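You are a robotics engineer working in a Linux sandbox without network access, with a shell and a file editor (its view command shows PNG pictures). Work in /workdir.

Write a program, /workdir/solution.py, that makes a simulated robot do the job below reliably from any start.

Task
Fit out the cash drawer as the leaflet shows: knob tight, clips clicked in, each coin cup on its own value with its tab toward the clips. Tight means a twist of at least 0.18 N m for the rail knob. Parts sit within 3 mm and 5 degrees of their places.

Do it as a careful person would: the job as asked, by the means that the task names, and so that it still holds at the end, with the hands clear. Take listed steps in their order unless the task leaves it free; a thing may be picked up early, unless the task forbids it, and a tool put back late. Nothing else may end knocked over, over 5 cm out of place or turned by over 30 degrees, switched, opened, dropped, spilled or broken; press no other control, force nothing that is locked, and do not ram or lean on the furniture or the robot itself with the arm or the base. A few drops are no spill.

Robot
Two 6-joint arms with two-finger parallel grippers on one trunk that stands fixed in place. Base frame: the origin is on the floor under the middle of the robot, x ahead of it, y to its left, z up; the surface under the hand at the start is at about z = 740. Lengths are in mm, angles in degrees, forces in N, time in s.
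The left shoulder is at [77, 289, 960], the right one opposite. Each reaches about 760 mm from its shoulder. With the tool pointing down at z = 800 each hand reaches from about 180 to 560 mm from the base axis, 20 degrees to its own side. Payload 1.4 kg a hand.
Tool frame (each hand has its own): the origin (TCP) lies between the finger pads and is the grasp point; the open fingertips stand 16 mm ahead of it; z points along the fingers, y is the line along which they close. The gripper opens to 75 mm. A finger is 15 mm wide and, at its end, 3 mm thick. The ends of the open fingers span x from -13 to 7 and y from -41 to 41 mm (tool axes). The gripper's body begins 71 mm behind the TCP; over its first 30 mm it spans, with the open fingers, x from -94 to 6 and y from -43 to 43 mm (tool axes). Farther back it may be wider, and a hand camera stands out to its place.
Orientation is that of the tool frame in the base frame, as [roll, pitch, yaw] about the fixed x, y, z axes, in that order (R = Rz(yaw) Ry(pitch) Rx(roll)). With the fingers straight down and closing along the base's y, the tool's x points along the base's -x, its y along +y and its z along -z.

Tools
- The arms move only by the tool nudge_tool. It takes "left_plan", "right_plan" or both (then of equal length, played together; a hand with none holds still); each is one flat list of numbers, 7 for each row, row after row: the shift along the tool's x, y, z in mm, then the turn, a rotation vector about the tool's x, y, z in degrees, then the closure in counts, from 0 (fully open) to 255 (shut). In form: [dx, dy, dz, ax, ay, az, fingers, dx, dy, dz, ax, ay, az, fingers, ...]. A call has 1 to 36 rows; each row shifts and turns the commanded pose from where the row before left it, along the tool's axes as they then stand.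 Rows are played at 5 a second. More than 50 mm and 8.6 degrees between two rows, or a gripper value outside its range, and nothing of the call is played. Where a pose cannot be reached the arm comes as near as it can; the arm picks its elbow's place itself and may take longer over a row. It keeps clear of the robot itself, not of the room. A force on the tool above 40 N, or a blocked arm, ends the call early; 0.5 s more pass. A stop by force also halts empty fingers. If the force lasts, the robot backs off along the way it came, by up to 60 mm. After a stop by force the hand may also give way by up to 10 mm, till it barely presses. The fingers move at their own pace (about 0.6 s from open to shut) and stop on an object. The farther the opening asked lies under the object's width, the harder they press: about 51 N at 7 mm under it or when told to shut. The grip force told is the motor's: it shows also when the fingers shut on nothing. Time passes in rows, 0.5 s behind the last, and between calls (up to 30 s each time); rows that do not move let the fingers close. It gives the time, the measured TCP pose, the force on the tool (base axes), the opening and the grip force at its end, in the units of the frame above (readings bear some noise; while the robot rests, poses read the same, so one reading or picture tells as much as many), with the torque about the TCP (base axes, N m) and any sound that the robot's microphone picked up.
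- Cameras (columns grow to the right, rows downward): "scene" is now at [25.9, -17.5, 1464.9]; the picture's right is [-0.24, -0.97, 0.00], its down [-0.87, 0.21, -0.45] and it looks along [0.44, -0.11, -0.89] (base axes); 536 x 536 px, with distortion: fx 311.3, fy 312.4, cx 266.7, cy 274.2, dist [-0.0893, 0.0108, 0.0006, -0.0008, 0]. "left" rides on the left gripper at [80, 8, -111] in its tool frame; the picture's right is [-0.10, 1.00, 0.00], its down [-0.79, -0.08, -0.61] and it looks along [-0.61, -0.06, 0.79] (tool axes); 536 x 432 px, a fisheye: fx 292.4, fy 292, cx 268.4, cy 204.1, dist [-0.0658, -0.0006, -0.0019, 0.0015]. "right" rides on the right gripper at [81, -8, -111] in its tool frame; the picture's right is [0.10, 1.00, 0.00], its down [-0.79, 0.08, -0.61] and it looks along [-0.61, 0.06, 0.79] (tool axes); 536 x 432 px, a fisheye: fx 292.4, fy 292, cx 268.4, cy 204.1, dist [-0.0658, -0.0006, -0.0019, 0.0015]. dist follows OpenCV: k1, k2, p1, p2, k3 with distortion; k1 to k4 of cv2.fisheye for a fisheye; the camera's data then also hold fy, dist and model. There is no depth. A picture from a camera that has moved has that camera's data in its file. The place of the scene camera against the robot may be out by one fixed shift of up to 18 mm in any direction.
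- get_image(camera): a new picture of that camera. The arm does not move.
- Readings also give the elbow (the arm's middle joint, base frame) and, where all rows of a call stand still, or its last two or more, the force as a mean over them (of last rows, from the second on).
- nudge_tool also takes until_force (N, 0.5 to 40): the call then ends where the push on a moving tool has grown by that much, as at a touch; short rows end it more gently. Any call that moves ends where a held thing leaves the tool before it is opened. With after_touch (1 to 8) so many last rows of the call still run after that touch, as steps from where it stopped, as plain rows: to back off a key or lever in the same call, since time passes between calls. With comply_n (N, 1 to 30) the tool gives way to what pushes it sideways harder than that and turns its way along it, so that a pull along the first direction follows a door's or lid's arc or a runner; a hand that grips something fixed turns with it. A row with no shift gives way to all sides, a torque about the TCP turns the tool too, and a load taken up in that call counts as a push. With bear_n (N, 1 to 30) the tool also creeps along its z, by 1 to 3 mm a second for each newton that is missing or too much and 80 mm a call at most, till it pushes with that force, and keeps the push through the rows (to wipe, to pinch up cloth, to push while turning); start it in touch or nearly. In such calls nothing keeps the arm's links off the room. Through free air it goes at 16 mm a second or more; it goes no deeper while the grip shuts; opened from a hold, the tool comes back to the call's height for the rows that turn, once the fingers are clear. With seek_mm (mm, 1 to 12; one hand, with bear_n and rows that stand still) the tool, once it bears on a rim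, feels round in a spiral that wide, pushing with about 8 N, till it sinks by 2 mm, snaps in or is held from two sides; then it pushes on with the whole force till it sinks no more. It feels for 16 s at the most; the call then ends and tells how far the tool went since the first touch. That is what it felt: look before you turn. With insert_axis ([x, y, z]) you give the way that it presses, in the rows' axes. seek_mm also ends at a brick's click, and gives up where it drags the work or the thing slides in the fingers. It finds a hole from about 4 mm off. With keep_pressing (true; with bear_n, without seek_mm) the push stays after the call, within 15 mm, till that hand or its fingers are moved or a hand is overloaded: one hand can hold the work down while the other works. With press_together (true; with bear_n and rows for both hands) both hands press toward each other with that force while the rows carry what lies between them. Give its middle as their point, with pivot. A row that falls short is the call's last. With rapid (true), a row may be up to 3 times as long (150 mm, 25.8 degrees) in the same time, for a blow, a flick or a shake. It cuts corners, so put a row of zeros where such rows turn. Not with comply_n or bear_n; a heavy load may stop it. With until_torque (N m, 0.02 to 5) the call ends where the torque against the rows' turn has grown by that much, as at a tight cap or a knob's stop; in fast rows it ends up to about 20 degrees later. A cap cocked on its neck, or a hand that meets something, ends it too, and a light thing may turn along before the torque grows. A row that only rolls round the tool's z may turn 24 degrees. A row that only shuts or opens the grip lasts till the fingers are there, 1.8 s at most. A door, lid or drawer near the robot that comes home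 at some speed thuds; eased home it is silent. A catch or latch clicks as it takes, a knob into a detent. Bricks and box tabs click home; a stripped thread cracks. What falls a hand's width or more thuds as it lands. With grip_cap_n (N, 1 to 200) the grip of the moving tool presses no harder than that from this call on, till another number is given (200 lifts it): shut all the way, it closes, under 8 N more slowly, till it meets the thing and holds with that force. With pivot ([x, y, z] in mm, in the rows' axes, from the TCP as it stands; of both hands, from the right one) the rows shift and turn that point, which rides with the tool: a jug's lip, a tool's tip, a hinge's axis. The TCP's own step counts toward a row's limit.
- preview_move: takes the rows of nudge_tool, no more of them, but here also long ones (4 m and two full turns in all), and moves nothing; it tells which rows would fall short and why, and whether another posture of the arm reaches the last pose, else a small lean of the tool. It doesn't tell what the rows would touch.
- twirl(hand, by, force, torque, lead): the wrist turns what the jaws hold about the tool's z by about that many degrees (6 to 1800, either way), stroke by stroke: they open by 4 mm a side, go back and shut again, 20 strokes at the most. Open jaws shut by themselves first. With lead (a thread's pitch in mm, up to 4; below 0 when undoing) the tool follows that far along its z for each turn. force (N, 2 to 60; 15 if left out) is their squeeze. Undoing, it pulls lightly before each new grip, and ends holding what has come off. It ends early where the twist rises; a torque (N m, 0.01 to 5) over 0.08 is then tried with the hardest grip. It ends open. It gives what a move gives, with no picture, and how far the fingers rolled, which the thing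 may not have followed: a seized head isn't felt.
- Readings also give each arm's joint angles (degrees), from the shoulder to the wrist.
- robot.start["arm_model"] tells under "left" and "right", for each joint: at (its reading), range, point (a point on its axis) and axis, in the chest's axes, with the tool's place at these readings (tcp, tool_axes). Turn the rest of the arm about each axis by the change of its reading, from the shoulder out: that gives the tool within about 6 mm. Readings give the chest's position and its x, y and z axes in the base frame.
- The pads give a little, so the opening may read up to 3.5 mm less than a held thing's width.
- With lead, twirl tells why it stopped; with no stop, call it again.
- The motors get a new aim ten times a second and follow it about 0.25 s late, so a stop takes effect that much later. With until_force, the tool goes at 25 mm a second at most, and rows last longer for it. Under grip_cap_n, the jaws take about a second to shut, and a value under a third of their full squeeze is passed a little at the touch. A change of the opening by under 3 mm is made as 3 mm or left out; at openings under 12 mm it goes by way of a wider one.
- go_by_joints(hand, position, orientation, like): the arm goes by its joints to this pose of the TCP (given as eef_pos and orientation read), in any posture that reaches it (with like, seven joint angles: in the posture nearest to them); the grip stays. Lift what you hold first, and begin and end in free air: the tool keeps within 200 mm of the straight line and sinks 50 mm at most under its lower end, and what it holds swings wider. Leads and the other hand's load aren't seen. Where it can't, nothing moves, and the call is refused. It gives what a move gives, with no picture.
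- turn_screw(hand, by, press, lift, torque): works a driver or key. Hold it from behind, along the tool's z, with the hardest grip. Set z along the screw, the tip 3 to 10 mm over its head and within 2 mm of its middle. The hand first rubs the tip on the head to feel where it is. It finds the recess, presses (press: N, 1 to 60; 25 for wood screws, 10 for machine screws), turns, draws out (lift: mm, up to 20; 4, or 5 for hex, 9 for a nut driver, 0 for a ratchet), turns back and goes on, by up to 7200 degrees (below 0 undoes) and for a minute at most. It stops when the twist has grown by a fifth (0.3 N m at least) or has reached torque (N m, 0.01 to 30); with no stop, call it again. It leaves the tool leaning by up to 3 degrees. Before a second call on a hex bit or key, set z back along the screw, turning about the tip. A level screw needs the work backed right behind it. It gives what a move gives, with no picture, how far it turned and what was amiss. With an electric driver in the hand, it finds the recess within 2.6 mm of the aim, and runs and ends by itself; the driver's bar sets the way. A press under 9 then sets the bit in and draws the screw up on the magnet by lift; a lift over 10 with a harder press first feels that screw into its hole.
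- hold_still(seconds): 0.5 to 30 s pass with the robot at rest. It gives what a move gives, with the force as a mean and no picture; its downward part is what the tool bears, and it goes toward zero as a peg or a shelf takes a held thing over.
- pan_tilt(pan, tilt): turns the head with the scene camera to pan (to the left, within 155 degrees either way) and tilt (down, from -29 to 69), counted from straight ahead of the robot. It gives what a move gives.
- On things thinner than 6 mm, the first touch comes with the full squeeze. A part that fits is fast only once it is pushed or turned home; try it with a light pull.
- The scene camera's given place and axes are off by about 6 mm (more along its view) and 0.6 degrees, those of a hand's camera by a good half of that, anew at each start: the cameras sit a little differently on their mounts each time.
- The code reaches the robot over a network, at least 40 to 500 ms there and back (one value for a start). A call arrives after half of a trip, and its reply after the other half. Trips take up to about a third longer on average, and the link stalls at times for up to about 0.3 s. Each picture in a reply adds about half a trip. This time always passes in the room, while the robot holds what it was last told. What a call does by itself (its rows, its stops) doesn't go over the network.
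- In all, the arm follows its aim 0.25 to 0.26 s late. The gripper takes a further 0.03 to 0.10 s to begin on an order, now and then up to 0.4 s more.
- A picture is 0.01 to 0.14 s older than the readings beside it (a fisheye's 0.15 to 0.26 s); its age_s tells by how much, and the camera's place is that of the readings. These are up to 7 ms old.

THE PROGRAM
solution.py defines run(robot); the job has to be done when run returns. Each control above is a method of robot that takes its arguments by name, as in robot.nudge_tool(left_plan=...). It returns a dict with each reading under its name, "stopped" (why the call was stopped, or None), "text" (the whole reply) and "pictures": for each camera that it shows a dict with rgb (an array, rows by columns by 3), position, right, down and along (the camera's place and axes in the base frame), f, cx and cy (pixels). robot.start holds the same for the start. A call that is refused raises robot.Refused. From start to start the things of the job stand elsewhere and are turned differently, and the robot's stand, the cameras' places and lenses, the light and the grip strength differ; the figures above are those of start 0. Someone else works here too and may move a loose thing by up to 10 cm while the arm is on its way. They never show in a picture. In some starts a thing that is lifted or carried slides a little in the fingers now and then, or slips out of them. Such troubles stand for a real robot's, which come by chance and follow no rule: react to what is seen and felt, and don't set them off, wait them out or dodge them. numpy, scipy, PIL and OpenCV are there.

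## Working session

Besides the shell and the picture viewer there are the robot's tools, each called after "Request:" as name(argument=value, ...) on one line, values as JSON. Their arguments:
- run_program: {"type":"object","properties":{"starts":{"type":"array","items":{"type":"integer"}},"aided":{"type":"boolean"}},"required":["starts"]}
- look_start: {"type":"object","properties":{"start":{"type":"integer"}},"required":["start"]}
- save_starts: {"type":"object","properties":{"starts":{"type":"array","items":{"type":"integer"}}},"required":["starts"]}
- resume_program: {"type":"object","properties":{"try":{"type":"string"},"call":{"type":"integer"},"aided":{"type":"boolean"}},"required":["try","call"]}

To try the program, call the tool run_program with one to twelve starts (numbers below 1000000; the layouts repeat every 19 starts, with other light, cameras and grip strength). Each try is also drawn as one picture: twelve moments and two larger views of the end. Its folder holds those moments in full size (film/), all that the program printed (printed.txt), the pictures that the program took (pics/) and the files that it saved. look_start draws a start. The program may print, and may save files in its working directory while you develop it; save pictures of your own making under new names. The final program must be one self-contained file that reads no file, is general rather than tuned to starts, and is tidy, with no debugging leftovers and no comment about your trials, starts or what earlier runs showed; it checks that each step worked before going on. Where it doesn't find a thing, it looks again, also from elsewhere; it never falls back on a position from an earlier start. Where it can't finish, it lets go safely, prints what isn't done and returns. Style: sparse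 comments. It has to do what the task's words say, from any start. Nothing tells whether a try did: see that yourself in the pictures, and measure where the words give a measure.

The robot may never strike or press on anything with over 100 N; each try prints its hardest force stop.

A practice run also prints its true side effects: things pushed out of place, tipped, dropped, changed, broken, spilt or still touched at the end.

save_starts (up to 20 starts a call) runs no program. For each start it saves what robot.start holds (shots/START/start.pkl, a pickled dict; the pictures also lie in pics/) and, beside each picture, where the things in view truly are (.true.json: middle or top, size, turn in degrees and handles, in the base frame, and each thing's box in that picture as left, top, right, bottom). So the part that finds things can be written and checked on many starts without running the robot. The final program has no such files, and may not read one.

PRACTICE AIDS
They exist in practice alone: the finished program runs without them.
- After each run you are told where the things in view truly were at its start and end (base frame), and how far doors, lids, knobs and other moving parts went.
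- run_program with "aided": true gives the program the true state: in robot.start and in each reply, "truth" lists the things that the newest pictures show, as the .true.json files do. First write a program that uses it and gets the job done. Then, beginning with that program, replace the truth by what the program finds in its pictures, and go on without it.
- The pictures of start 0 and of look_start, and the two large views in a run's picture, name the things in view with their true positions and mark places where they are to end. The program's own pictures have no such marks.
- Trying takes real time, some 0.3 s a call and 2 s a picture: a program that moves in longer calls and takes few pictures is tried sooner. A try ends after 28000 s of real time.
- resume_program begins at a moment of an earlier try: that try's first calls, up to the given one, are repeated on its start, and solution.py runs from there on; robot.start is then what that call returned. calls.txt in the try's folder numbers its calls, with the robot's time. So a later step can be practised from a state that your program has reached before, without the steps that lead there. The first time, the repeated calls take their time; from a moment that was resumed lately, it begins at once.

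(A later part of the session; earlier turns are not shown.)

```bash
cd /workdir && cat mk.sh && wc -l dev/*.py && ls runs
```

```text
#!/bin/bash
cd /workdir/dev; cat k0.py k1.py v0.py k2.py glyph.py m0.py m1.py p0.py g0.py a1.py c1.py $(ls s?.py 2>/dev/null) dbg.py "$@" > ../solution.py; cd ..; python -m py_compile solution.py
    54 dev/a0.py
   205 dev/a1.py
    26 dev/base0.py
   188 dev/c1.py
    81 dev/dbg.py
    14 dev/e1.py
    26 dev/e2.py
    31 dev/e3.py
    35 dev/e4.py
    55 dev/e5.py
    23 dev/e6.py
    21 dev/e7.py
   216 dev/g0.py
    26 dev/glyph.py
   122 dev/k0.py
    66 dev/k1.py
    71 dev/k2.py
   131 dev/m0.py
    42 dev/m1.py
   294 dev/p0.py
   137 dev/s1.py
    94 dev/s2.py
   342 dev/v0.py
  2300 total
002_start1
003_start12
004_start12
005_start10
005_start14
005_start6
006_start10
006_start6
007_start0
008_start0
009_start3
010_start3
011_start3
012_start3
013_start3
014_start3
015_start3
016_start3
017_start3
018_start3
019_start3
020_start3
021_start3
```

```bash
cd /workdir && cat dev/k0.py dev/k1.py dev/v0.py
```

```text
import functools
import math
import time
import numpy as np
import cv2
from scipy.optimize import nnls
from scipy.spatial.transform import Rotation

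X, Y, Z = np.eye(3)
DOWN = np.diag([-1.0, 1.0, -1.0])


def rot(v):
    return cv2.Rodrigues(np.radians(np.asarray(v, float)))[0]


def rotvec(R):
    return Rotation.from_matrix(R).as_rotvec(degrees=True)


def rx(a):
    c, s = math.cos(math.radians(a)), math.sin(math.radians(a))
    return np.array([[1, 0, 0], [0, c, -s], [0, s, c]])


def ry(a):
    c, s = math.cos(math.radians(a)), math.sin(math.radians(a))
    return np.array([[c, 0, s], [0, 1, 0], [-s, 0, c]])


def rz(a):
    c, s = math.cos(math.radians(a)), math.sin(math.radians(a))
    return np.array([[c, -s, 0], [s, c, 0], [0, 0, 1]])


def pose(p=(0, 0, 0), R=None):
    T = np.eye(4)
    T[:3, 3] = p
    if R is not None:
        T[:3, :3] = R
    return T


def inv(T):
    return pose(-T[:3, :3].T @ T[:3, 3], T[:3, :3].T)


def apply(T, P):
    return np.asarray(P, float) @ T[:3, :3].T + T[:3, 3]


def shifted(T, d):
    T = T.copy()
    T[..., :3, 3] += d
    return T


def unit(v):
    return np.asarray(v, float) / np.linalg.norm(v)


def wrap(a):
    return (a + 180.0) % 360.0 - 180.0


def heading(v):
    return math.degrees(math.atan2(v[1], v[0]))


def gap_between(A, B):
    c = (np.trace(A[:3, :3].T @ B[:3, :3]) - 1) / 2
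    return float(np.linalg.norm(A[:3, 3] - B[:3, 3])), math.degrees(math.acos(max(-1, min(1, c))))


def blend(A, B, t):
    return pose(A[:3, 3] + t * (B[:3, 3] - A[:3, 3]), A[:3, :3] @ rot(t * rotvec(A[:3, :3].T @ B[:3, :3])))


def hand_down(yaw=0.0, pitch=0.0, roll=0.0):
    """Fingers down; the camera looks toward yaw, and pitch swings the fingertips that way."""
    return rz(yaw) @ ry(-pitch) @ rx(roll) @ DOWN


UPPER, FORE, FORE_RISE, WRIST = 264.0, 245.0, 60.0, 74.0
TCP_FROM_WRIST = np.array([44.0, 0.0, 166.3])
LOW = np.array([-140.0, -88, 2, -88, -88, -118])
HIGH = np.array([140.0, 118, 175, 88, 88, 118])


def forward(side, q):
    """q: base yaw, shoulder, elbow, wrist pitch, wrist yaw, roll, alike for both arms."""
    R0 = rz(q[0])
    p = np.array([60.0, 300.0 * side, 960.0]) + R0 @ (20 * X + ry(q[1]) @ (UPPER * Z))
    p = p + R0 @ ry(q[1] + q[2] - 90) @ np.array([FORE, 0, FORE_RISE])
    R = R0 @ ry(q[1] + q[2] + q[3] - 180)
    p = p - R @ (WRIST * Z)
    R = R @ rx(q[4]) @ rz(q[5]) @ DOWN
    return pose(p + R @ TCP_FROM_WRIST, R)


def inverse(side, T):
    """Joint angles for one tool pose or an array of them; NaN where the arm is too short."""
    R = T[..., :3, :3]
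    w = T[..., :3, 3] - R @ TCP_FROM_WRIST - (60.0, 300.0 * side, 960.0)
    yaw = np.arctan2(w[..., 1], w[..., 0])
    c, s = np.cos(yaw)[..., None], np.sin(yaw)[..., None]
    ahead, across = c * R[..., 0, :] + s * R[..., 1, :], c * R[..., 1, :] - s * R[..., 0, :]
    lean = np.arctan2(-ahead[..., 2], -R[..., 2, 2])
    sway, roll = np.arcsin(np.clip(across[..., 2], -1, 1)), np.arctan2(-across[..., 0], across[..., 1])
    r, h = np.hypot(w[..., 0], w[..., 1]) - 20 + WRIST * np.sin(lean), w[..., 2] + WRIST * np.cos(lean)
    fore = math.hypot(FORE, FORE_RISE)
    c = (r * r + h * h - UPPER ** 2 - fore ** 2) / (2 * UPPER * fore)
    bend = np.arccos(np.where(np.abs(c) < 1, c, np.nan))
    shoulder = np.arctan2(r, h) - np.arctan2(fore * np.sin(bend), UPPER + fore * np.cos(bend))
    elbow = bend + math.atan2(FORE_RISE, FORE)
    return wrap(np.degrees(np.stack([yaw, shoulder, elbow, lean + np.pi - shoulder - elbow, sway, roll], -1)))


def slack(q):
    """Degrees left to the nearest joint limit or to the stretched elbow; below 0 is out of reach."""
    least = np.minimum(np.minimum(q - LOW, HIGH - q).min(-1), (q[..., 2] - 26) / 2)
    return np.where(np.isnan(least), -99.0, least)


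class View:
    """A picture with its lens and the pose of its camera (x right, y down, z ahead)."""

    def __init__(self, data):
        self.rgb = np.ascontiguousarray(data["rgb"], dtype=np.uint8)
        self.height, self.width = self.rgb.shape[:2]
        self.f = np.array([data["f"], data.get("fy", data["f"])], float)
        self.centre = np.array([data["cx"], data["cy"]], float)
        self.dist = list(data.get("dist", [])) + [0.0] * 5
        self.fisheye = data.get("model") == "fisheye"
        u, _, vt = np.linalg.svd(np.array([data["right"], data["down"], data["along"]], float).T)
        self.T = pose(data["position"], u @ vt)
        self.smooth = self.rgb.astype(np.float32)
        self.gradients = {}

    def slopes(self, blur):
        if blur not in self.gradients:
            soft = cv2.GaussianBlur(self.smooth, (0, 0), blur)
            self.gradients[blur] = [cv2.Sobel(soft, -1, dx, 1 - dx, scale=1 / 8) for dx in (1, 0)]
        return self.gradients[blur]

    def pixels(self, C):
        """Pixels of points given in the camera's frame."""
        k = self.dist
        if self.fisheye:
            r = np.hypot(C[..., 0], C[..., 1]) + 1e-9
            a = np.arctan2(r, C[..., 2])
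            s = np.minimum(a, 1.4) ** 2
            m = C[..., :2] * (a * (1 + s * (k[0] + s * (k[1] + s * (k[2] + s * k[3])))) / r)[..., None]
        else:
            z = np.maximum(C[..., 2], 1.0)
            x, y = C[..., 0] / z, C[..., 1] / z
            s = np.minimum(x * x + y * y, 2.5)
            g = 1 + s * (k[0] + s * (k[1] + s * k[4]))
            m = np.stack([x * g + 2 * k[2] * x * y + k[3] * (s + 2 * x * x),
                          y * g + k[2] * (s + 2 * y * y) + 2 * k[3] * x * y], -1)
        return m * self.f + self.centre

    def project(self, P):
        return self.pixels(apply(inv(self.T), P))

    def rays(self, uv):
        """Directions in the base frame of the rays through these pixels."""
        m = (np.asarray(uv, float) - self.centre) / self.f
        guess = m.copy()
        for _ in range(12):
            if self.fisheye:
                a = np.linalg.norm(guess, axis=-1, keepdims=True) + 1e-9
                C = np.concatenate([guess / a * np.sin(a), np.cos(a)], -1)
            else:
                C = np.concatenate([guess, np.ones_like(guess[..., :1])], -1)
            guess = guess + m - (self.pixels(C) - self.centre) / self.f
        return (C / np.linalg.norm(C, axis=-1, keepdims=True)) @ self.T[:3, :3].T

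    def at_height(self, uv, z):
        d = self.rays(uv)
        return self.T[:3, 3] + d * ((z - self.T[2, 3]) / np.minimum(d[..., 2:], -1e-3))

    def inside(self, uv, margin=3):
        ok = (uv[..., 0] > margin) & (uv[..., 0] < self.width - 1 - margin)
        ok &= (uv[..., 1] > margin) & (uv[..., 1] < self.height - 1 - margin)
        if self.fisheye:
            ok &= np.linalg.norm(uv - self.centre, axis=-1) < 268 - margin
        return ok


PAINTS = {
    "room": (110, 100, 90), "table": (205, 175, 120), "mat": (122, 142, 163), "wood": (165, 130, 78),
    "drawer": (62, 62, 66), "hole": (22, 24, 28), "front": (195, 195, 190), "print": (205, 205, 200),
    "divider": (160, 163, 170), "steel": (135, 135, 135), "clip": (62, 112, 195), "knob": (190, 38, 42),
    "hand": (62, 62, 62), "paper": (215, 210, 205),
    "white": (215, 215, 215), "grey": (125, 127, 132), "red": (175, 32, 40), "blue": (40, 75, 160),
    "orange": (205, 105, 35), "green": (30, 115, 50), "yellow": (205, 180, 35), "purple": (100, 55, 165),
}
PAINT = {name: i for i, name in enumerate(PAINTS)}
COLOURS = np.array(list(PAINTS.values()), float)
CREASE, ROUND, PRINTED, UNSEEN = range(4)


class Model:
    """Convex solids and printed outlines, with the edges that a picture of them shows."""

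    def __init__(self):
        self.solids, self.lines = [], []

    def loft(self, lower, upper, paint, edges=True):
        a, b = np.array(lower, float), np.array(upper, float)
        a2, b2 = np.roll(a, -1, 0), np.roll(b, -1, 0)
        middle = (a.mean(0) + b.mean(0)) / 2
        normals = np.vstack([np.cross(b2 - a, b - a2), np.cross(a, a2).sum(0), np.cross(b, b2).sum(0)])
        points = np.vstack([(a + a2 + b + b2) / 4, a.mean(0), b.mean(0)])
        normals /= np.linalg.norm(normals, axis=1, keepdims=True)
        normals *= np.sign(((points - middle) * normals).sum(1))[:, None]
        self.solids.append((np.c_[normals, (normals * points).sum(1)], np.vstack([a, b]), PAINT[paint]))
        if edges:
            for i in range(len(a)):
                for p, q, other in ((a[i], a2[i], -2), (b[i], b2[i], -1), (a[i], b[i], (i - 1) % len(a))):
                    kind = ROUND if normals[i] @ normals[other] > 0.7 else CREASE
                    self.lines.append([*p, *q, *normals[i], *normals[other], kind, 0])
        return self

    def prism(self, corners, z0, z1, paint, edges=True):
        return self.loft([(x, y, z0) for x, y in corners], [(x, y, z1) for x, y in corners], paint, edges)

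    def box(self, x0, x1, y0, y1, z0, z1, paint, edges=True):
        return self.prism([(x0, y0), (x1, y0), (x1, y1), (x0, y1)], z0, z1, paint, edges)

    def rod(self, a, b, radius, paint, sides=12):
        axis = unit(np.subtract(b, a))
        u = unit(np.cross(axis, X if abs(axis[0]) < 0.8 else Y))
        t = np.arange(sides)[:, None] * 2 * np.pi / sides
        ring = (np.cos(t) * u + np.sin(t) * np.cross(axis, u)) * (1 + 3.3 / sides ** 2)
        return self.loft(a + radius * ring, b + radius * ring, paint)

    def outline(self, points, normal, paint):
        """A patch of paint on a face; its corners run anticlockwise, seen from outside."""
        points = np.array(points, float)
        for p, q in zip(points, np.roll(points, -1, 0)):
            self.lines.append([*p, *q, *normal, *np.cross(normal, unit(q - p)), PRINTED, PAINT[paint]])
        return self

    def done(self, step=3.0):
        self.planes = [s[0].astype(np.float32) for s in self.solids]
        self.paints = np.array([s[2] for s in self.solids])
        self.lo = np.array([s[1].min(0) for s in self.solids])
        self.hi = np.array([s[1].max(0) for s in self.solids])
        self.corners = np.vstack([s[1] for s in self.solids])
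        self.middle = (self.lo.min(0) + self.hi.max(0)) / 2
        self.radius = np.linalg.norm(self.corners - self.middle, axis=1).max()
        self.lines = L = np.array(self.lines, float).reshape(-1, 14)
        counts = np.maximum(1, np.ceil(np.linalg.norm(L[:, 3:6] - L[:, :3], axis=1) / 12)).astype(int)
        self.piece = np.repeat(np.arange(len(L)), counts)
        self.span = 1.0 / counts[self.piece]
        self.begin = (np.arange(len(self.piece)) - np.repeat(np.cumsum(counts) - counts, counts)) * self.span
        counts = np.ceil(np.linalg.norm(L[:, 3:6] - L[:, :3], axis=1) / step).astype(int) * (L[:, 12] != PRINTED)
        along = self.along(np.repeat(np.arange(len(L)), counts), np.concatenate([np.arange(n) / max(n, 1) for n in counts]))
        points = np.vstack([self.corners, along])
        self.points = points[np.unique(np.round(points / (0.5 * step)), axis=0, return_index=True)[1]]
        self.faces, self.firsts = np.vstack(self.planes), np.cumsum([0] + [len(p) for p in self.planes[:-1]])
        self.bounds = self.lo.min(0), self.hi.max(0)
        return self

    def distance(self, P, upto):
        """About the least distance of the points from the solids, at most upto."""
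        P = P[((P > self.bounds[0] - upto) & (P < self.bounds[1] + upto)).all(1)].astype(np.float32)
        if not len(P):
            return upto
        return min(upto, float(np.maximum.reduceat(self.faces[:, :3] @ P.T - self.faces[:, 3:], self.firsts).min()))

    def along(self, line, t):
        return self.lines[line, :3] + t[:, None] * (self.lines[line, 3:6] - self.lines[line, :3])

    def cast(self, origin, rays):
        """Distance, paint and normal of the first surface that each ray meets."""
        depth, paint, normal = np.full(len(rays), np.inf), np.zeros(len(rays), int), np.zeros((len(rays), 3))
        to_middle = self.middle - origin
        near = np.flatnonzero(to_middle @ to_middle - np.maximum(rays @ to_middle, 0) ** 2 < self.radius ** 2)
        if not len(near):
            return depth, paint, normal
        d = rays[near].astype(np.float32)
        step = 1 / np.where(np.abs(d) < 1e-7, 1e-7, d)
        enter, leave = np.float32(0), np.float32(np.inf)
        for k in range(3):
            t0 = np.outer((self.lo[:, k] - origin[k]).astype(np.float32), step[:, k])
            t1 = np.outer((self.hi[:, k] - origin[k]).astype(np.float32), step[:, k])
            enter, leave = np.maximum(enter, np.minimum(t0, t1)), np.minimum(leave, np.maximum(t0, t1))
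        met = enter <= leave
        for s in np.flatnonzero(met.any(1)):
            i = np.flatnonzero(met[s])
            planes = self.planes[s]
            rate = d[i] @ planes[:, :3].T
            t = (planes[:, 3] - planes[:, :3] @ origin) / np.where(np.abs(rate) < 1e-7, 1e-7, rate)
            entries = np.where(rate <= -1e-7, t, -np.inf)
            face, first = entries.argmax(1), entries.max(1)
            hit = (first <= np.where(rate > -1e-7, t, np.inf).min(1)) & (first > 0) & (first < depth[near[i]])
            j = near[i[hit]]
            depth[j], paint[j], normal[j] = first[hit], self.paints[s], planes[face[hit], :3]
        return depth, paint, normal


def cast(bodies, origin, rays):
    """bodies: (model, pose) pairs."""
    depth, paint, normal = np.full(len(rays), 1e6), np.zeros(len(rays), int), np.zeros((len(rays), 3))
    for model, T in bodies:
        d, p, n = model.cast(apply(inv(T), origin), rays @ T[:3, :3])
        nearer = d < depth
        depth[nearer], paint[nearer], normal[nearer] = d[nearer], p[nearer], n[nearer] @ T[:3, :3].T
    return depth, paint, normal


def clearance(bodies, others, upto=8.0):
    """About the least distance between two sets of bodies, at most upto; below 0 they overlap."""
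    for model, T in bodies:
        middle = apply(T, model.middle)
        for other, U in others:
            local = (middle - U[:3, 3]) @ U[:3, :3]
            outside = np.maximum(np.maximum(other.lo - local, local - other.hi), 0)
            if (outside ** 2).sum(1).min() < (model.radius + upto) ** 2:
                M = inv(U) @ T
                upto = other.distance(apply(M, model.points), upto)
                upto = model.distance(apply(inv(M), other.points), upto)
                if upto < -1:
                    return upto
    return upto


class Edges:
    """Sample points on the edges of some bodies that a view shows, with the change of colour expected there."""

    def __init__(self, view, bodies, others, spacing=6.0, margin=4.0, most=900):
        eye, parts = view.T[:3, 3], []
        for index, (model, T) in enumerate(bodies):
            local = apply(inv(T), eye)
            L = model.lines[model.piece]
            sight = model.along(model.piece, model.begin + model.span / 2) - local
            far = np.linalg.norm(sight, axis=1)
            front1, front2 = (sight * L[:, 6:9]).sum(1) < 0, (sight * L[:, 9:12]).sum(1) < 0
            kind = L[:, 12]
            seen = np.where(kind == CREASE, front1 | front2, np.where(kind == ROUND, front1 != front2, front1))
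            seen &= (kind != PRINTED) | ((sight * L[:, 6:9]).sum(1) < -0.25 * far)
            length = np.linalg.norm(np.cross(L[:, 3:6] - L[:, :3], sight), axis=1) * model.span / far ** 2 * view.f[0]
            counts = (np.minimum(length, 80) / spacing + (np.arange(len(L)) * 0.618) % 1).astype(int) * seen
            k = np.repeat(np.arange(len(L)), counts)
            t = (np.arange(len(k)) - np.repeat(np.cumsum(counts) - counts, counts) + 0.5) / counts[k]
            line, t = model.piece[k], model.begin[k] + t * model.span[k]
            along = L[k, 3:6] - L[k, :3]
            reach = np.minimum(length[k] / model.span[k] / 3, spacing / 3)
            parts.append(np.c_[apply(T, model.along(line, t)), along @ T[:3, :3].T, L[k, 9:12] @ T[:3, :3].T,
                               L[k, 12:14], reach, line, t, np.full(len(k), index)])
        S = np.vstack(parts)
        S = S[view.inside(view.project(S[:, :3]), 5) & ((S[:, :3] - eye) @ view.T[:3, 2] > 10)]
        if len(S) > 3 * most:
            S = S[np.linspace(0, len(S) - 1, 3 * most).astype(int)]
        P, n = S[:, :3], len(S)
        far = np.linalg.norm(P - eye, axis=1)
        sight = (P - eye) / far[:, None]
        across = np.cross(sight, S[:, 3:6])
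        across /= np.linalg.norm(across, axis=1, keepdims=True) + 1e-9
        printed = S[:, 9] == PRINTED
        across[printed & ((across * S[:, 6:9]).sum(1) < 0)] *= -1

        def probe(among, offsets):
            rays = np.vstack([sight + across * np.reshape(o, (-1, 1)) for o in offsets])
            found = cast(among, eye, rays / np.linalg.norm(rays, axis=1, keepdims=True))
            return [f.reshape(len(offsets), n, *f.shape[1:]) for f in found]

        depth, paint, normal = probe(list(bodies) + list(others), (-0.12 / far, 0.12 / far))
        keep = (depth.min(0) > far - 1.5) & (depth.min(0) < far + 1.5)
        if others and margin:
            beside, its_paint, _ = probe(others, (-margin / view.f[0], margin / view.f[0]))
            keep &= (beside > far - np.where(its_paint == PAINT["hand"], 3, 15)).all(0)
        paint[1, printed] = S[printed, 10]
        alike, level = paint[0] == paint[1], (normal[0] * normal[1]).sum(1) > 0.75
        keep &= ~(alike & level & (np.abs(depth[0] - depth[1]) < 4))
        colour = COLOURS[paint] * (0.72 + 0.28 * normal[..., 2:])
        change = colour[1] - colour[0]
        size = np.linalg.norm(change, axis=1)
        vague = np.isin(paint, (PAINT["room"], PAINT["steel"])).any(0)
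        signed = ~vague & np.where(alike, np.abs(normal[0, :, 2] - normal[1, :, 2]) > 0.6, size > 55)
        weight = np.where(alike, np.where(level, 0.3, 0.6), np.where(signed, 1.0, 0.6))
        keep = np.flatnonzero(keep)
        if len(keep) > most:
            keep = keep[np.linspace(0, len(keep) - 1, most).astype(int)]
        self.view, self.P, self.count = view, P[keep], len(keep)
        self.uv = view.project(self.P)
        tangent = view.project(self.P + 0.01 * S[keep, 3:6]) - self.uv
        self.tangent = tangent / (np.linalg.norm(tangent, axis=1, keepdims=True) + 1e-12)
        self.normal = self.tangent[:, ::-1] * (1, -1)
        self.normal *= np.sign(((view.project(self.P + across[keep]) - self.uv) * self.normal).sum(1))[:, None]
        self.change = (change / (size[:, None] + 1e-9))[keep]
        self.signed, self.weight, self.reach = signed[keep], weight[keep], S[keep, 11]
        self.paint, self.line, self.t, self.body = paint[:, keep], S[keep, 12].astype(int), S[keep, 13], S[keep, 14]
        self.half = np.where(alike, 2.5, 5.0)[keep]

    def strength(self, slope, pick=slice(None)):
        """slope: change of colour across each edge, samples by trials by 3. Gives a response from 0 to 1."""
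        toward = np.einsum("nsc,nc->ns", slope, self.change[pick].astype(np.float32))
        size = np.sqrt(np.einsum("nsc,nsc->ns", slope, slope))
        return np.where(self.signed[pick, None], np.maximum(toward * 1.3 - 0.3 * size, 0), size * 0.8)

    def find(self, reach):
        """Offsets and strengths of up to three edges in the picture on each sample's normal."""
        s = np.arange(-reach - 2.5, reach + 2.6, 0.5)
        line = self.uv[:, None] + self.normal[:, None] * s[None, :, None]
        profile = 0
        for k in (-1, -0.33, 0.33, 1):
            at = (line + (self.tangent * self.reach[:, None] * k)[:, None]).astype(np.float32)
            profile = profile + cv2.remap(self.view.smooth, at, None, cv2.INTER_LINEAR, borderMode=cv2.BORDER_REPLICATE)
        x = np.arange(-4, 5) * 0.5
        kernel = x * np.exp(-x * x / (2 * 0.7 ** 2))
        r = self.strength(cv2.filter2D(profile, -1, (kernel / (kernel @ x) / 4)[None].astype(np.float32)))[:, 4:-4]
        left, mid, right = r[:, :-2], r[:, 1:-1], r[:, 2:]
        offset = s[5:-5] + 0.25 * (left - right) / np.minimum(left - 2 * mid + right, -1e-6)
        mid = np.where((mid > left) & (mid >= right), np.maximum(mid - 1.0, 0), 0)
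        best = np.argsort(-mid, 1)[:, :3]
        mid = np.take_along_axis(mid, best, 1)
        return np.take_along_axis(offset, best, 1), mid ** 2 / (mid ** 2 + self.half[:, None] ** 2)

    def motion(self, pivot):
        """Pixel shift of each sample for a shift (mm) and a turn (degrees) of the bodies about the pivot."""
        J = np.stack([self.view.project(self.P + 0.1 * e) - self.uv for e in np.eye(3)], -1) / 0.1
        return np.concatenate([J, np.cross((self.P - pivot)[:, None], J) * (math.pi / 180)], -1)


def twist(x, pivot):
    R = rot(x[3:])
    return pose(pivot - R @ pivot + x[:3], R)


def spread(shift, turn):
    """Root of the covariance for independent shifts and turns."""
    return np.diag(np.r_[np.broadcast_to(shift, 3), np.broadcast_to(turn, 3)].astype(float))


class Fit:
    """Moves bodies as one till their edges lie on those of the views. scenes: (view, other bodies) pairs."""

    def __init__(self, scenes, bodies, pivot, root, search=True, starts=3, spacing=6.0, margin=4.0):
        self.scenes, self.bodies, self.pivot, self.root = scenes, bodies, np.array(pivot, float), root
        self.spacing, self.margin = spacing, margin
        zero = np.zeros(root.shape[1])
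        trials = self.search(zero, starts) if search else [zero]
        if len(trials) > 1:
            trials = [self.refine(z, (5,), 500) for z in trials]
            trials = [max(trials, key=lambda t: t[1] - 0.002 * t[0] @ t[0])[0]]
        self.z, self.support = self.refine(trials[0], (4, 2.5), 900)
        self.move = twist(root @ self.z, self.pivot)
        self.T = self.move @ bodies[0][1]

    def edges(self, z, most):
        M = twist(self.root @ z, self.pivot)
        bodies = [(model, M @ T) for model, T in self.bodies]
        found = [Edges(view, bodies, others, self.spacing, self.margin, most) for view, others in self.scenes]
        return [e for e in found if e.count], self.pivot + self.root[:3] @ z

    def search(self, z, starts):
        edges, pivot = self.edges(z, 260)
        if not edges:
            return [z]
        motions = [(e.motion(pivot) @ self.root).astype(np.float32) for e in edges]
        J = np.concatenate([np.einsum("nij,ni->nj", m, e.normal) for m, e in zip(motions, edges)])
        _, gain, axes = np.linalg.svd(J / math.sqrt(len(J)), full_matrices=False)
        if gain[0] < 1.0:
            return [z]
        step = 2.0
        while np.prod(2 * np.floor(2.6 * gain / step + 0.3) + 1) > 9000:
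            step *= 1.1
        ticks = [np.arange(-int(2.6 * g / step + 0.3), int(2.6 * g / step + 0.3) + 1) * step / max(g, 1e-6) for g in gain]
        grid = np.stack(np.meshgrid(*ticks), -1).reshape(-1, len(gain))
        grid = grid[(grid ** 2).sum(1) < 11]

        def score(trials, blur):
            total = 0
            for e, m in zip(edges, motions):
                at = (e.uv[:, None] + (m @ (trials @ axes).T).transpose(0, 2, 1)).astype(np.float32)
                gx, gy = (cv2.remap(g, at, None, cv2.INTER_NEAREST) for g in e.view.slopes(blur))
                n = e.normal.astype(np.float32)[:, None, None]
                r = e.strength(gx * n[..., 0] + gy * n[..., 1]) * (blur / 1.2)
                total = total + e.weight @ (r / (r + 2 * e.half[:, None]))
            return total / sum(e.weight.sum() for e in edges) - 0.002 * (trials ** 2).sum(1)

        def distinct(trials, scores, apart, count):
            chosen = []
            for i in np.argsort(-scores)[:400]:
                if len(chosen) < count and all(np.linalg.norm((trials[i] - c) * gain) > apart for c in chosen):
                    chosen.append(trials[i])
            return np.array(chosen)

        best = distinct(grid, score(grid, min(4, max(1, round(step * 0.6)))), 1.5 * step, 4 * starts)
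        random = np.random.default_rng(0)
        for size in (0.6 * step, 0.3 * step):
            trials = best[:, None] + random.normal(size=(len(best), 80, len(gain))) * np.minimum(size / (gain + 1e-6), 0.8)
            trials[:, 0] = best
            scores = score(trials.reshape(-1, len(gain)), min(3, max(1, round(size)))).reshape(len(best), -1)
            best, scores = trials[np.arange(len(best)), scores.argmax(1)], scores.max(1)
        good = scores > scores.max() - 0.06
        return list(distinct(best[good], scores[good], 1.2, starts) @ axes)

    def refine(self, z, reaches, most):
        support, self.seen, self.used = 0.0, 0, []
        self.information = np.eye(len(z))
        for reach in reaches:
            edges, pivot = self.edges(z, most)
            if sum(e.count for e in edges) < 6:
                break
            J = np.concatenate([np.einsum("nij,ni->nj", e.motion(pivot), e.normal) for e in edges]) @ self.root
            offset, strength = (np.concatenate(a) for a in zip(*(e.find(reach) for e in edges)))
            weight = np.concatenate([e.weight for e in edges])
            dz = np.zeros(len(z))
            for width in np.geomspace(reach / 2, 0.8, 7):
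                miss = offset - (J @ dz)[:, None]
                like = strength * np.exp(-miss ** 2 / (2 * width ** 2))
                pick = like.argmax(1)[:, None]
                w = like.max(1) * weight
                JW = J.T * w / max(1.0, width) ** 2
                self.information = JW @ J + np.eye(len(z))
                dz = np.linalg.solve(self.information, JW @ np.take_along_axis(offset, pick, 1)[:, 0] - z)
            z = z + dz
            support, self.seen, self.used, self.liked = w.sum() / weight.sum(), len(w), edges, like.max(1)
        return z, support

    def tempered(self, count):
        """The result and its information if the samples are worth only so many independent ones."""
        share, one = min(1.0, count / max(self.seen, 1)), np.eye(len(self.z))
        information = one + share * (self.information - one)
        return np.linalg.solve(information, share * self.information @ self.z), information
```

```bash
cd /workdir && cat dev/k2.py dev/m0.py dev/m1.py; wc dev/glyph.py
```

```text
class Posture:
    """Kalman filter for where a hand truly is in the station's frame, given its joint readings.

    State: joint offsets (6), sag of the pitch joints (3), shift and turn of the arm's foot (6),
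    of the tool (6), and a rest that holds only near the present pose (6)."""

    SPREAD = np.repeat((0.9, 3.0, 0.3, 11.0, 0.8, 1.2, 0.3, 0.7, 0.15), 3)

    def __init__(self, side, station):
        self.side, self.frame, self.foot = side, inv(station), np.array([60.0, 300.0 * side, 960.0])
        self.state, self.cov, self.last = np.zeros(27), np.diag(self.SPREAD ** 2), None
        self.state[6:9], self.state[13] = (0.3, 0.5, 1.0), -1.0
        self.settle()

    def settle(self):
        self.base, self.tool = self.frame @ twist(self.state[9:15], self.foot), twist(self.state[15:21], np.zeros(3))
        self.from_base, self.from_tool = inv(self.base), inv(self.tool)
        self.rest_turn = rot(self.state[24:27])

    def bend(self, q, T):
        a, b, c = np.radians((q[..., 0], q[..., 1], q[..., 1] + q[..., 2] - 90))
        weight = T[..., :2, 3] - 110 * T[..., :2, 2] - self.foot[:2]
        lever = weight[..., 0] * np.cos(a) + weight[..., 1] * np.sin(a) - 20
        forearm = lever - UPPER * np.sin(b)
        hand = forearm - FORE * np.cos(c) - FORE_RISE * np.sin(c)
        bend = self.state[:6] + 0 * q
        bend[..., 1:4] += self.state[6:9] * np.stack([lever, forearm, hand], -1) / 300
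        return bend

    def true(self, q):
        T = self.base @ forward(self.side, q + self.bend(q, forward(self.side, q))) @ self.tool
        return pose(T[:3, 3] + self.state[21:24], self.rest_turn @ T[:3, :3])

    def joints(self, W):
        """Joint readings at which the hand is truly at W, one pose or an array of them."""
        W = shifted(W, -self.state[21:24])
        W[..., :3, :3] = self.rest_turn.T @ W[..., :3, :3]
        T = self.from_base @ W @ self.from_tool
        q = inverse(self.side, T)
        return q - self.bend(q, T)

    def foresee(self, q):
        """The hand's pose at q, its change with the state, and the root of its covariance."""
        if self.last is not None:
            keep = math.exp(-np.abs(q - self.last).sum() / 60)
            self.state[21:] *= keep
            self.cov[21:] *= keep
            self.cov[:, 21:] *= keep
            self.cov[21:, 21:] += np.diag(self.SPREAD[21:] ** 2 * (1.05 - keep ** 2))
        self.last, state, H = q, self.state, []
        for step in np.vstack([np.eye(27) * 0.01, np.zeros(27)]):
            self.state = state + step
            self.settle()
            H.append(self.true(q))
        W = H.pop()
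        self.H = np.array([np.r_[T[:3, 3] - W[:3, 3], rotvec(T[:3, :3] @ W[:3, :3].T)] for T in H]).T / 0.01
        self.root = np.linalg.cholesky(self.H @ self.cov @ self.H.T)
        return W

    def learn(self, z, information):
        """z: the hand's error in units of the root; information: its inverse covariance, the prior's included."""
        gain = self.cov @ self.H.T @ np.linalg.inv(self.root).T
        self.state = self.state + gain @ z
        self.cov = self.cov - gain @ (np.eye(6) - np.linalg.inv(information)) @ gain.T
        self.settle()

    def doubt(self, shift, turn):
        """Allows for a station that may have slid."""
        self.cov[9:15, 9:15] += np.diag((shift, shift, 0.2, 0.02, 0.02, turn)) ** 2


# The station's frame lies on the mat under the drawer, with x toward the clips and y to the left.
TABLE, FLOOR, LEDGE, RAIL_TOP, RAIL_X, STUD_TOP = -14.0, 4.3, 43.3, 53.3, 114.5, 63.1
MAT = (-162.5, 162.5, -427.5, 421.0)
COLUMNS = (112.5, 37.5, -37.5, -112.5)
HOLDER_SOCKETS = (212, 256, 300, 344)
CUP_ROWS = ((-52.3, ("white", "grey", "red", "blue")), (-103.4, ("orange", "green", "yellow", "purple")))


def circle(x, y, z, r):
    return [(x + r * math.cos(a), y + r * math.sin(a), z) for a in np.arange(12) * math.pi / 6]


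def square(x, y, z, r):
    return [(x - r, y - r, z), (x + r, y - r, z), (x + r, y + r, z), (x - r, y + r, z)]


def make_board():
    m = Model().box(-230, 480, -720, 720, -40, TABLE, "table", False)
    m.box(*MAT, -1, 0, "mat").box(*MAT, TABLE, -1, "wood", False)
    for s in (1, -1):
        m.box(-10.7, 10.7, s * 154.6, s * 162.6, 0, 7.3, "wood")
        for x, out in ((-136.3, -1), (132.7, 1)):
            m.box(x, x + 8 * out, s * 132.8, s * 162.6, 0, 7.3, "wood")
            m.box(x, x - 21.8 * out, s * 154.6, s * 162.6, 0, 7.3, "wood")
        m.box(s * 70, s * 80, 382, 418, 0, 8, "wood")
        for y in (215, 255, 295):
            for x in (-129.7, -39.5):
                m.box(x - 5.7, x + 5.7, y + s * 2.5, y + s * 8.8, 0, 10.5, "wood")
    m.box(-144.3, -136.3, -10.7, 10.7, 0, 7.3, "wood").box(123.5, 147.5, 196, 360, 0, 47, "wood")
    for y in HOLDER_SOCKETS:
        m.outline(square(135.5, y, 47, 5.9), Z, "hole")
    return m.done()


def make_drawer():
    m = Model().box(-128, 131.9, -153.8, 153.8, 0, FLOOR, "drawer").box(-135.5, -128, -153.4, 153.4, 0, 45.1, "front")
    m.box(-27.7, -25.1, -150.1, 150.1, FLOOR, 37.3, "drawer").box(104.2, 131.9, -150.1, 150.1, FLOOR, LEDGE, "drawer")
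    m.box(-78.9, -76.9, -150.1, 150.1, FLOOR, 11.1, "drawer")
    for s in (1, -1):
        m.box(-128, 131.9, s * 150.1, s * 153.8, FLOOR, LEDGE, "drawer")
        for y0, y1 in ((2.7, 72.3), (77.7, 150.1)):
            m.box(-25.1, -19, s * y0, s * y1, FLOOR, 37.3, "drawer").box(98.2, 104.2, s * y0, s * y1, FLOOR, LEDGE, "drawer")
        m.rod((RAIL_X, s * 141, LEDGE), (RAIL_X, s * 141, 51.8), 2.3, "steel")
    for y in (-75, 0, 75):
        m.box(-128, -27.7, y - 1, y + 1, FLOOR, 11.1, "drawer")
    m.rod((RAIL_X, 0, LEDGE), (RAIL_X, 0, STUD_TOP), 3, "steel")
    for row, x in zip(LABELS, (0.3, -52.2, -103.3)):
        for text, y in zip(row, COLUMNS):
            write(m, text, x, y, FLOOR, {3: 15.4, 4: 13.1}.get(len(text), 18.45), "print")
    return m.done()


def make_rail():
    m = Model().box(-149.6, 149.6, -13.9, 13.9, 0, 10, "steel")
    for x in COLUMNS:
        m.outline(square(x, 0, 10, 5.2), Z, "hole").outline(square(x, 0, 0, 5.2)[::-1], -Z, "hole")
    for x in (-140.9, 0, 140.9):
        m.outline(circle(x, 0, 10, 3.4), Z, "hole").outline(circle(x, 0, 0, 3.4)[::-1], -Z, "hole")
    return m.done()


def make_knob():
    m = Model().rod((0, 0, 0), (0, 0, 12.3), 7.8, "knob", 16).rod((0, 0, 12.3), (0, 0, 25.8), 13, "knob", 20)
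    return m.outline(circle(0, 0, 25.8, 3), Z, "hole").outline(circle(0, 0, 0, 3)[::-1], -Z, "hole").done()


def make_clip():
    m = Model().box(-10.6, 10.6, -8.45, 8.45, 0.6, 17.4, "clip").box(-4.85, 4.85, -4.85, 4.85, -8, 0.6, "clip")
    for y in (6, -6):
        m.rod((-10.6, y, 10.3), (-26.1, y, 10.3), 0.95, "steel", 8).rod((-26.1, y, 10.3), (-78.3, y, -40), 0.95, "steel", 8)
    return m.rod((-78.3, -10.4, -40), (-78.3, 10.4, -40), 4.95, "clip").done()


def make_cup(paint):
    def ring(inset, r, z):
        return [(sx * (23.05 - inset - r) + r * math.cos(a), sy * (35.2 - inset - r) + r * math.sin(a), z)
                for k, (sx, sy) in enumerate(((1, 1), (-1, 1), (-1, -1), (1, -1)))
                for a in np.radians(90 * k + np.array([0, 45, 90]))]

    m = Model().loft(ring(3.5, 1.4, 0), ring(3.3, 1.4, 4), paint)
    lower, upper = (ring(1, 3, 0), ring(3.5, 1.4, 0)), (ring(0, 3, 29.5), ring(2.5, 1.4, 29.5))
    for k in range(12):
        m.loft(*([outer[k - 1], outer[k], inner[k], inner[k - 1]] for outer, inner in (lower, upper)), paint)
    return m.box(19.6, 23.15, -15.8, 15.8, 29.5, 51.5, paint).done()


def make_leaflet():
    foot = np.array([(0, -210, 0), (0, 210, 0), (3, 210, 0), (3, -210, 0)], float)
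    return Model().loft(foot, foot + (142, 0, 266), "paper").done(10)


FINGER = ((16, -6.5, 5.05, 3.9), (-14, -28.5, 7.55, 7.4), (-52.5, -47.5, 10.75, 19.9), (-62, -58, 11.55, 22))


@functools.cache
def make_hand(gap):
    m = Model()
    for s in (1, -1):
        cuts = [[(x, s * (gap / 2 + y), z) for x, y in ((x0, 0.9), (x1, 0.9), (x1, t), (x0, t))] for z, x0, x1, t in FINGER]
        for lower, upper in zip(cuts, cuts[1:]):
            m.loft(lower, upper, "hand")
    m.box(-94, 14, -gap / 2 - 26, gap / 2 + 26, -80, -57, "hand", False).box(-94, 8, -54, 54, -105, -70, "hand", False)
    return m.box(-80, -8, -36, 36, -230, -100, "hand", False).done()


def make_finger(side):
    m = Model()
    cuts = [[(x, side * y, z) for x, y in ((x0, 0), (x1, 0), (x1, t), (x0, t))] for z, x0, x1, t in FINGER]
    for lower, upper in zip(cuts, cuts[1:]):
        m.loft(lower, upper, "hand")
    return m.done()


def make_palm():
    """Body, camera and wrist, with some room to spare."""
    m = Model().box(-98, 16, -50, 50, -105, -62, "hand").box(0, 85, -24, 24, -140, -100, "hand")
    m.rod((88, -32, -122), (88, 32, -122), 29, "hand", 8)
    return m.rod((-44, 0, -100), (-44, 0, -215), 56, "hand", 8).done(8)


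FINGERS, PALM = (make_finger(1), make_finger(-1)), make_palm()


def hand_at(W, gap):
    return [(FINGERS[0], shifted(W, W[:3, 1] * gap / 2)), (FINGERS[1], shifted(W, -W[:3, 1] * gap / 2)), (PALM, W)]


BOARD, DRAWER, LEAFLET = make_board(), make_drawer(), make_leaflet()
HERE = np.eye(4)


class Part:
    """A kind of loose part: its model, the solids that show its colour, and the ways it can lie."""

    def __init__(self, kind, model, paint, rests, turns, hulls=None):
        self.kind, self.model, self.paint, self.rests, self.turns = kind, model, paint, rests, turns
        hulls = hulls or [corners for _, corners, its in model.solids if its == PAINT[paint]]
        self.hulls = sorted(hulls, key=lambda corners: -np.ptp(corners, axis=0).prod())
        self.anchor = (self.hulls[0].min(0) + self.hulls[0].max(0)) / 2


def cup_part(paint):
    model = make_cup(paint)
    body = np.vstack([corners for _, corners, _ in model.solids[1:-1]])
    rests = [np.eye(3), ry(90), ry(-90), rx(90), rx(-90), ry(-153)]
    return Part("cup", model, paint, rests, 360, [np.unique(body, axis=0), model.solids[-1][1]])


DIVIDER = Part("divider", Model().box(-64, 64, -1.95, 1.95, 0, 39, "divider").done(), "divider", [np.eye(3), rx(90)], 180)
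RAIL = Part("rail", make_rail(), "steel", [np.eye(3), rx(90)], 180)
KNOB = Part("knob", make_knob(), "knob", [np.eye(3), rx(180), rx(90), rx(70)], 360)
CLIP = Part("clip", make_clip(), "clip", [rx(90.7), rx(-90.7), ry(26.5), rx(180)], 360)
CUPS = {paint: cup_part(paint) for _, paints in CUP_ROWS for paint in paints}
HOMES = {DIVIDER: [pose((-85, y, 0)) for y in (215, 255, 295)], RAIL: [pose((0, 400, 8))],
         CLIP: [pose((135.4, y, 47.7), ry(-2.1)) for y in HOLDER_SOCKETS]}


class Thing:
    """One loose part: where it is believed to be, whether a hand's camera has seen it there, whether it is fitted."""

    def __init__(self, part, name, T=None):
        self.part, self.name, self.T = part, name, T
        self.sure = self.done = False

    @property
    def body(self):
        return self.part.model, self.T

    @property
    def centre(self):
        return apply(self.T, self.part.model.middle)
  26  341 1608 dev/glyph.py
```

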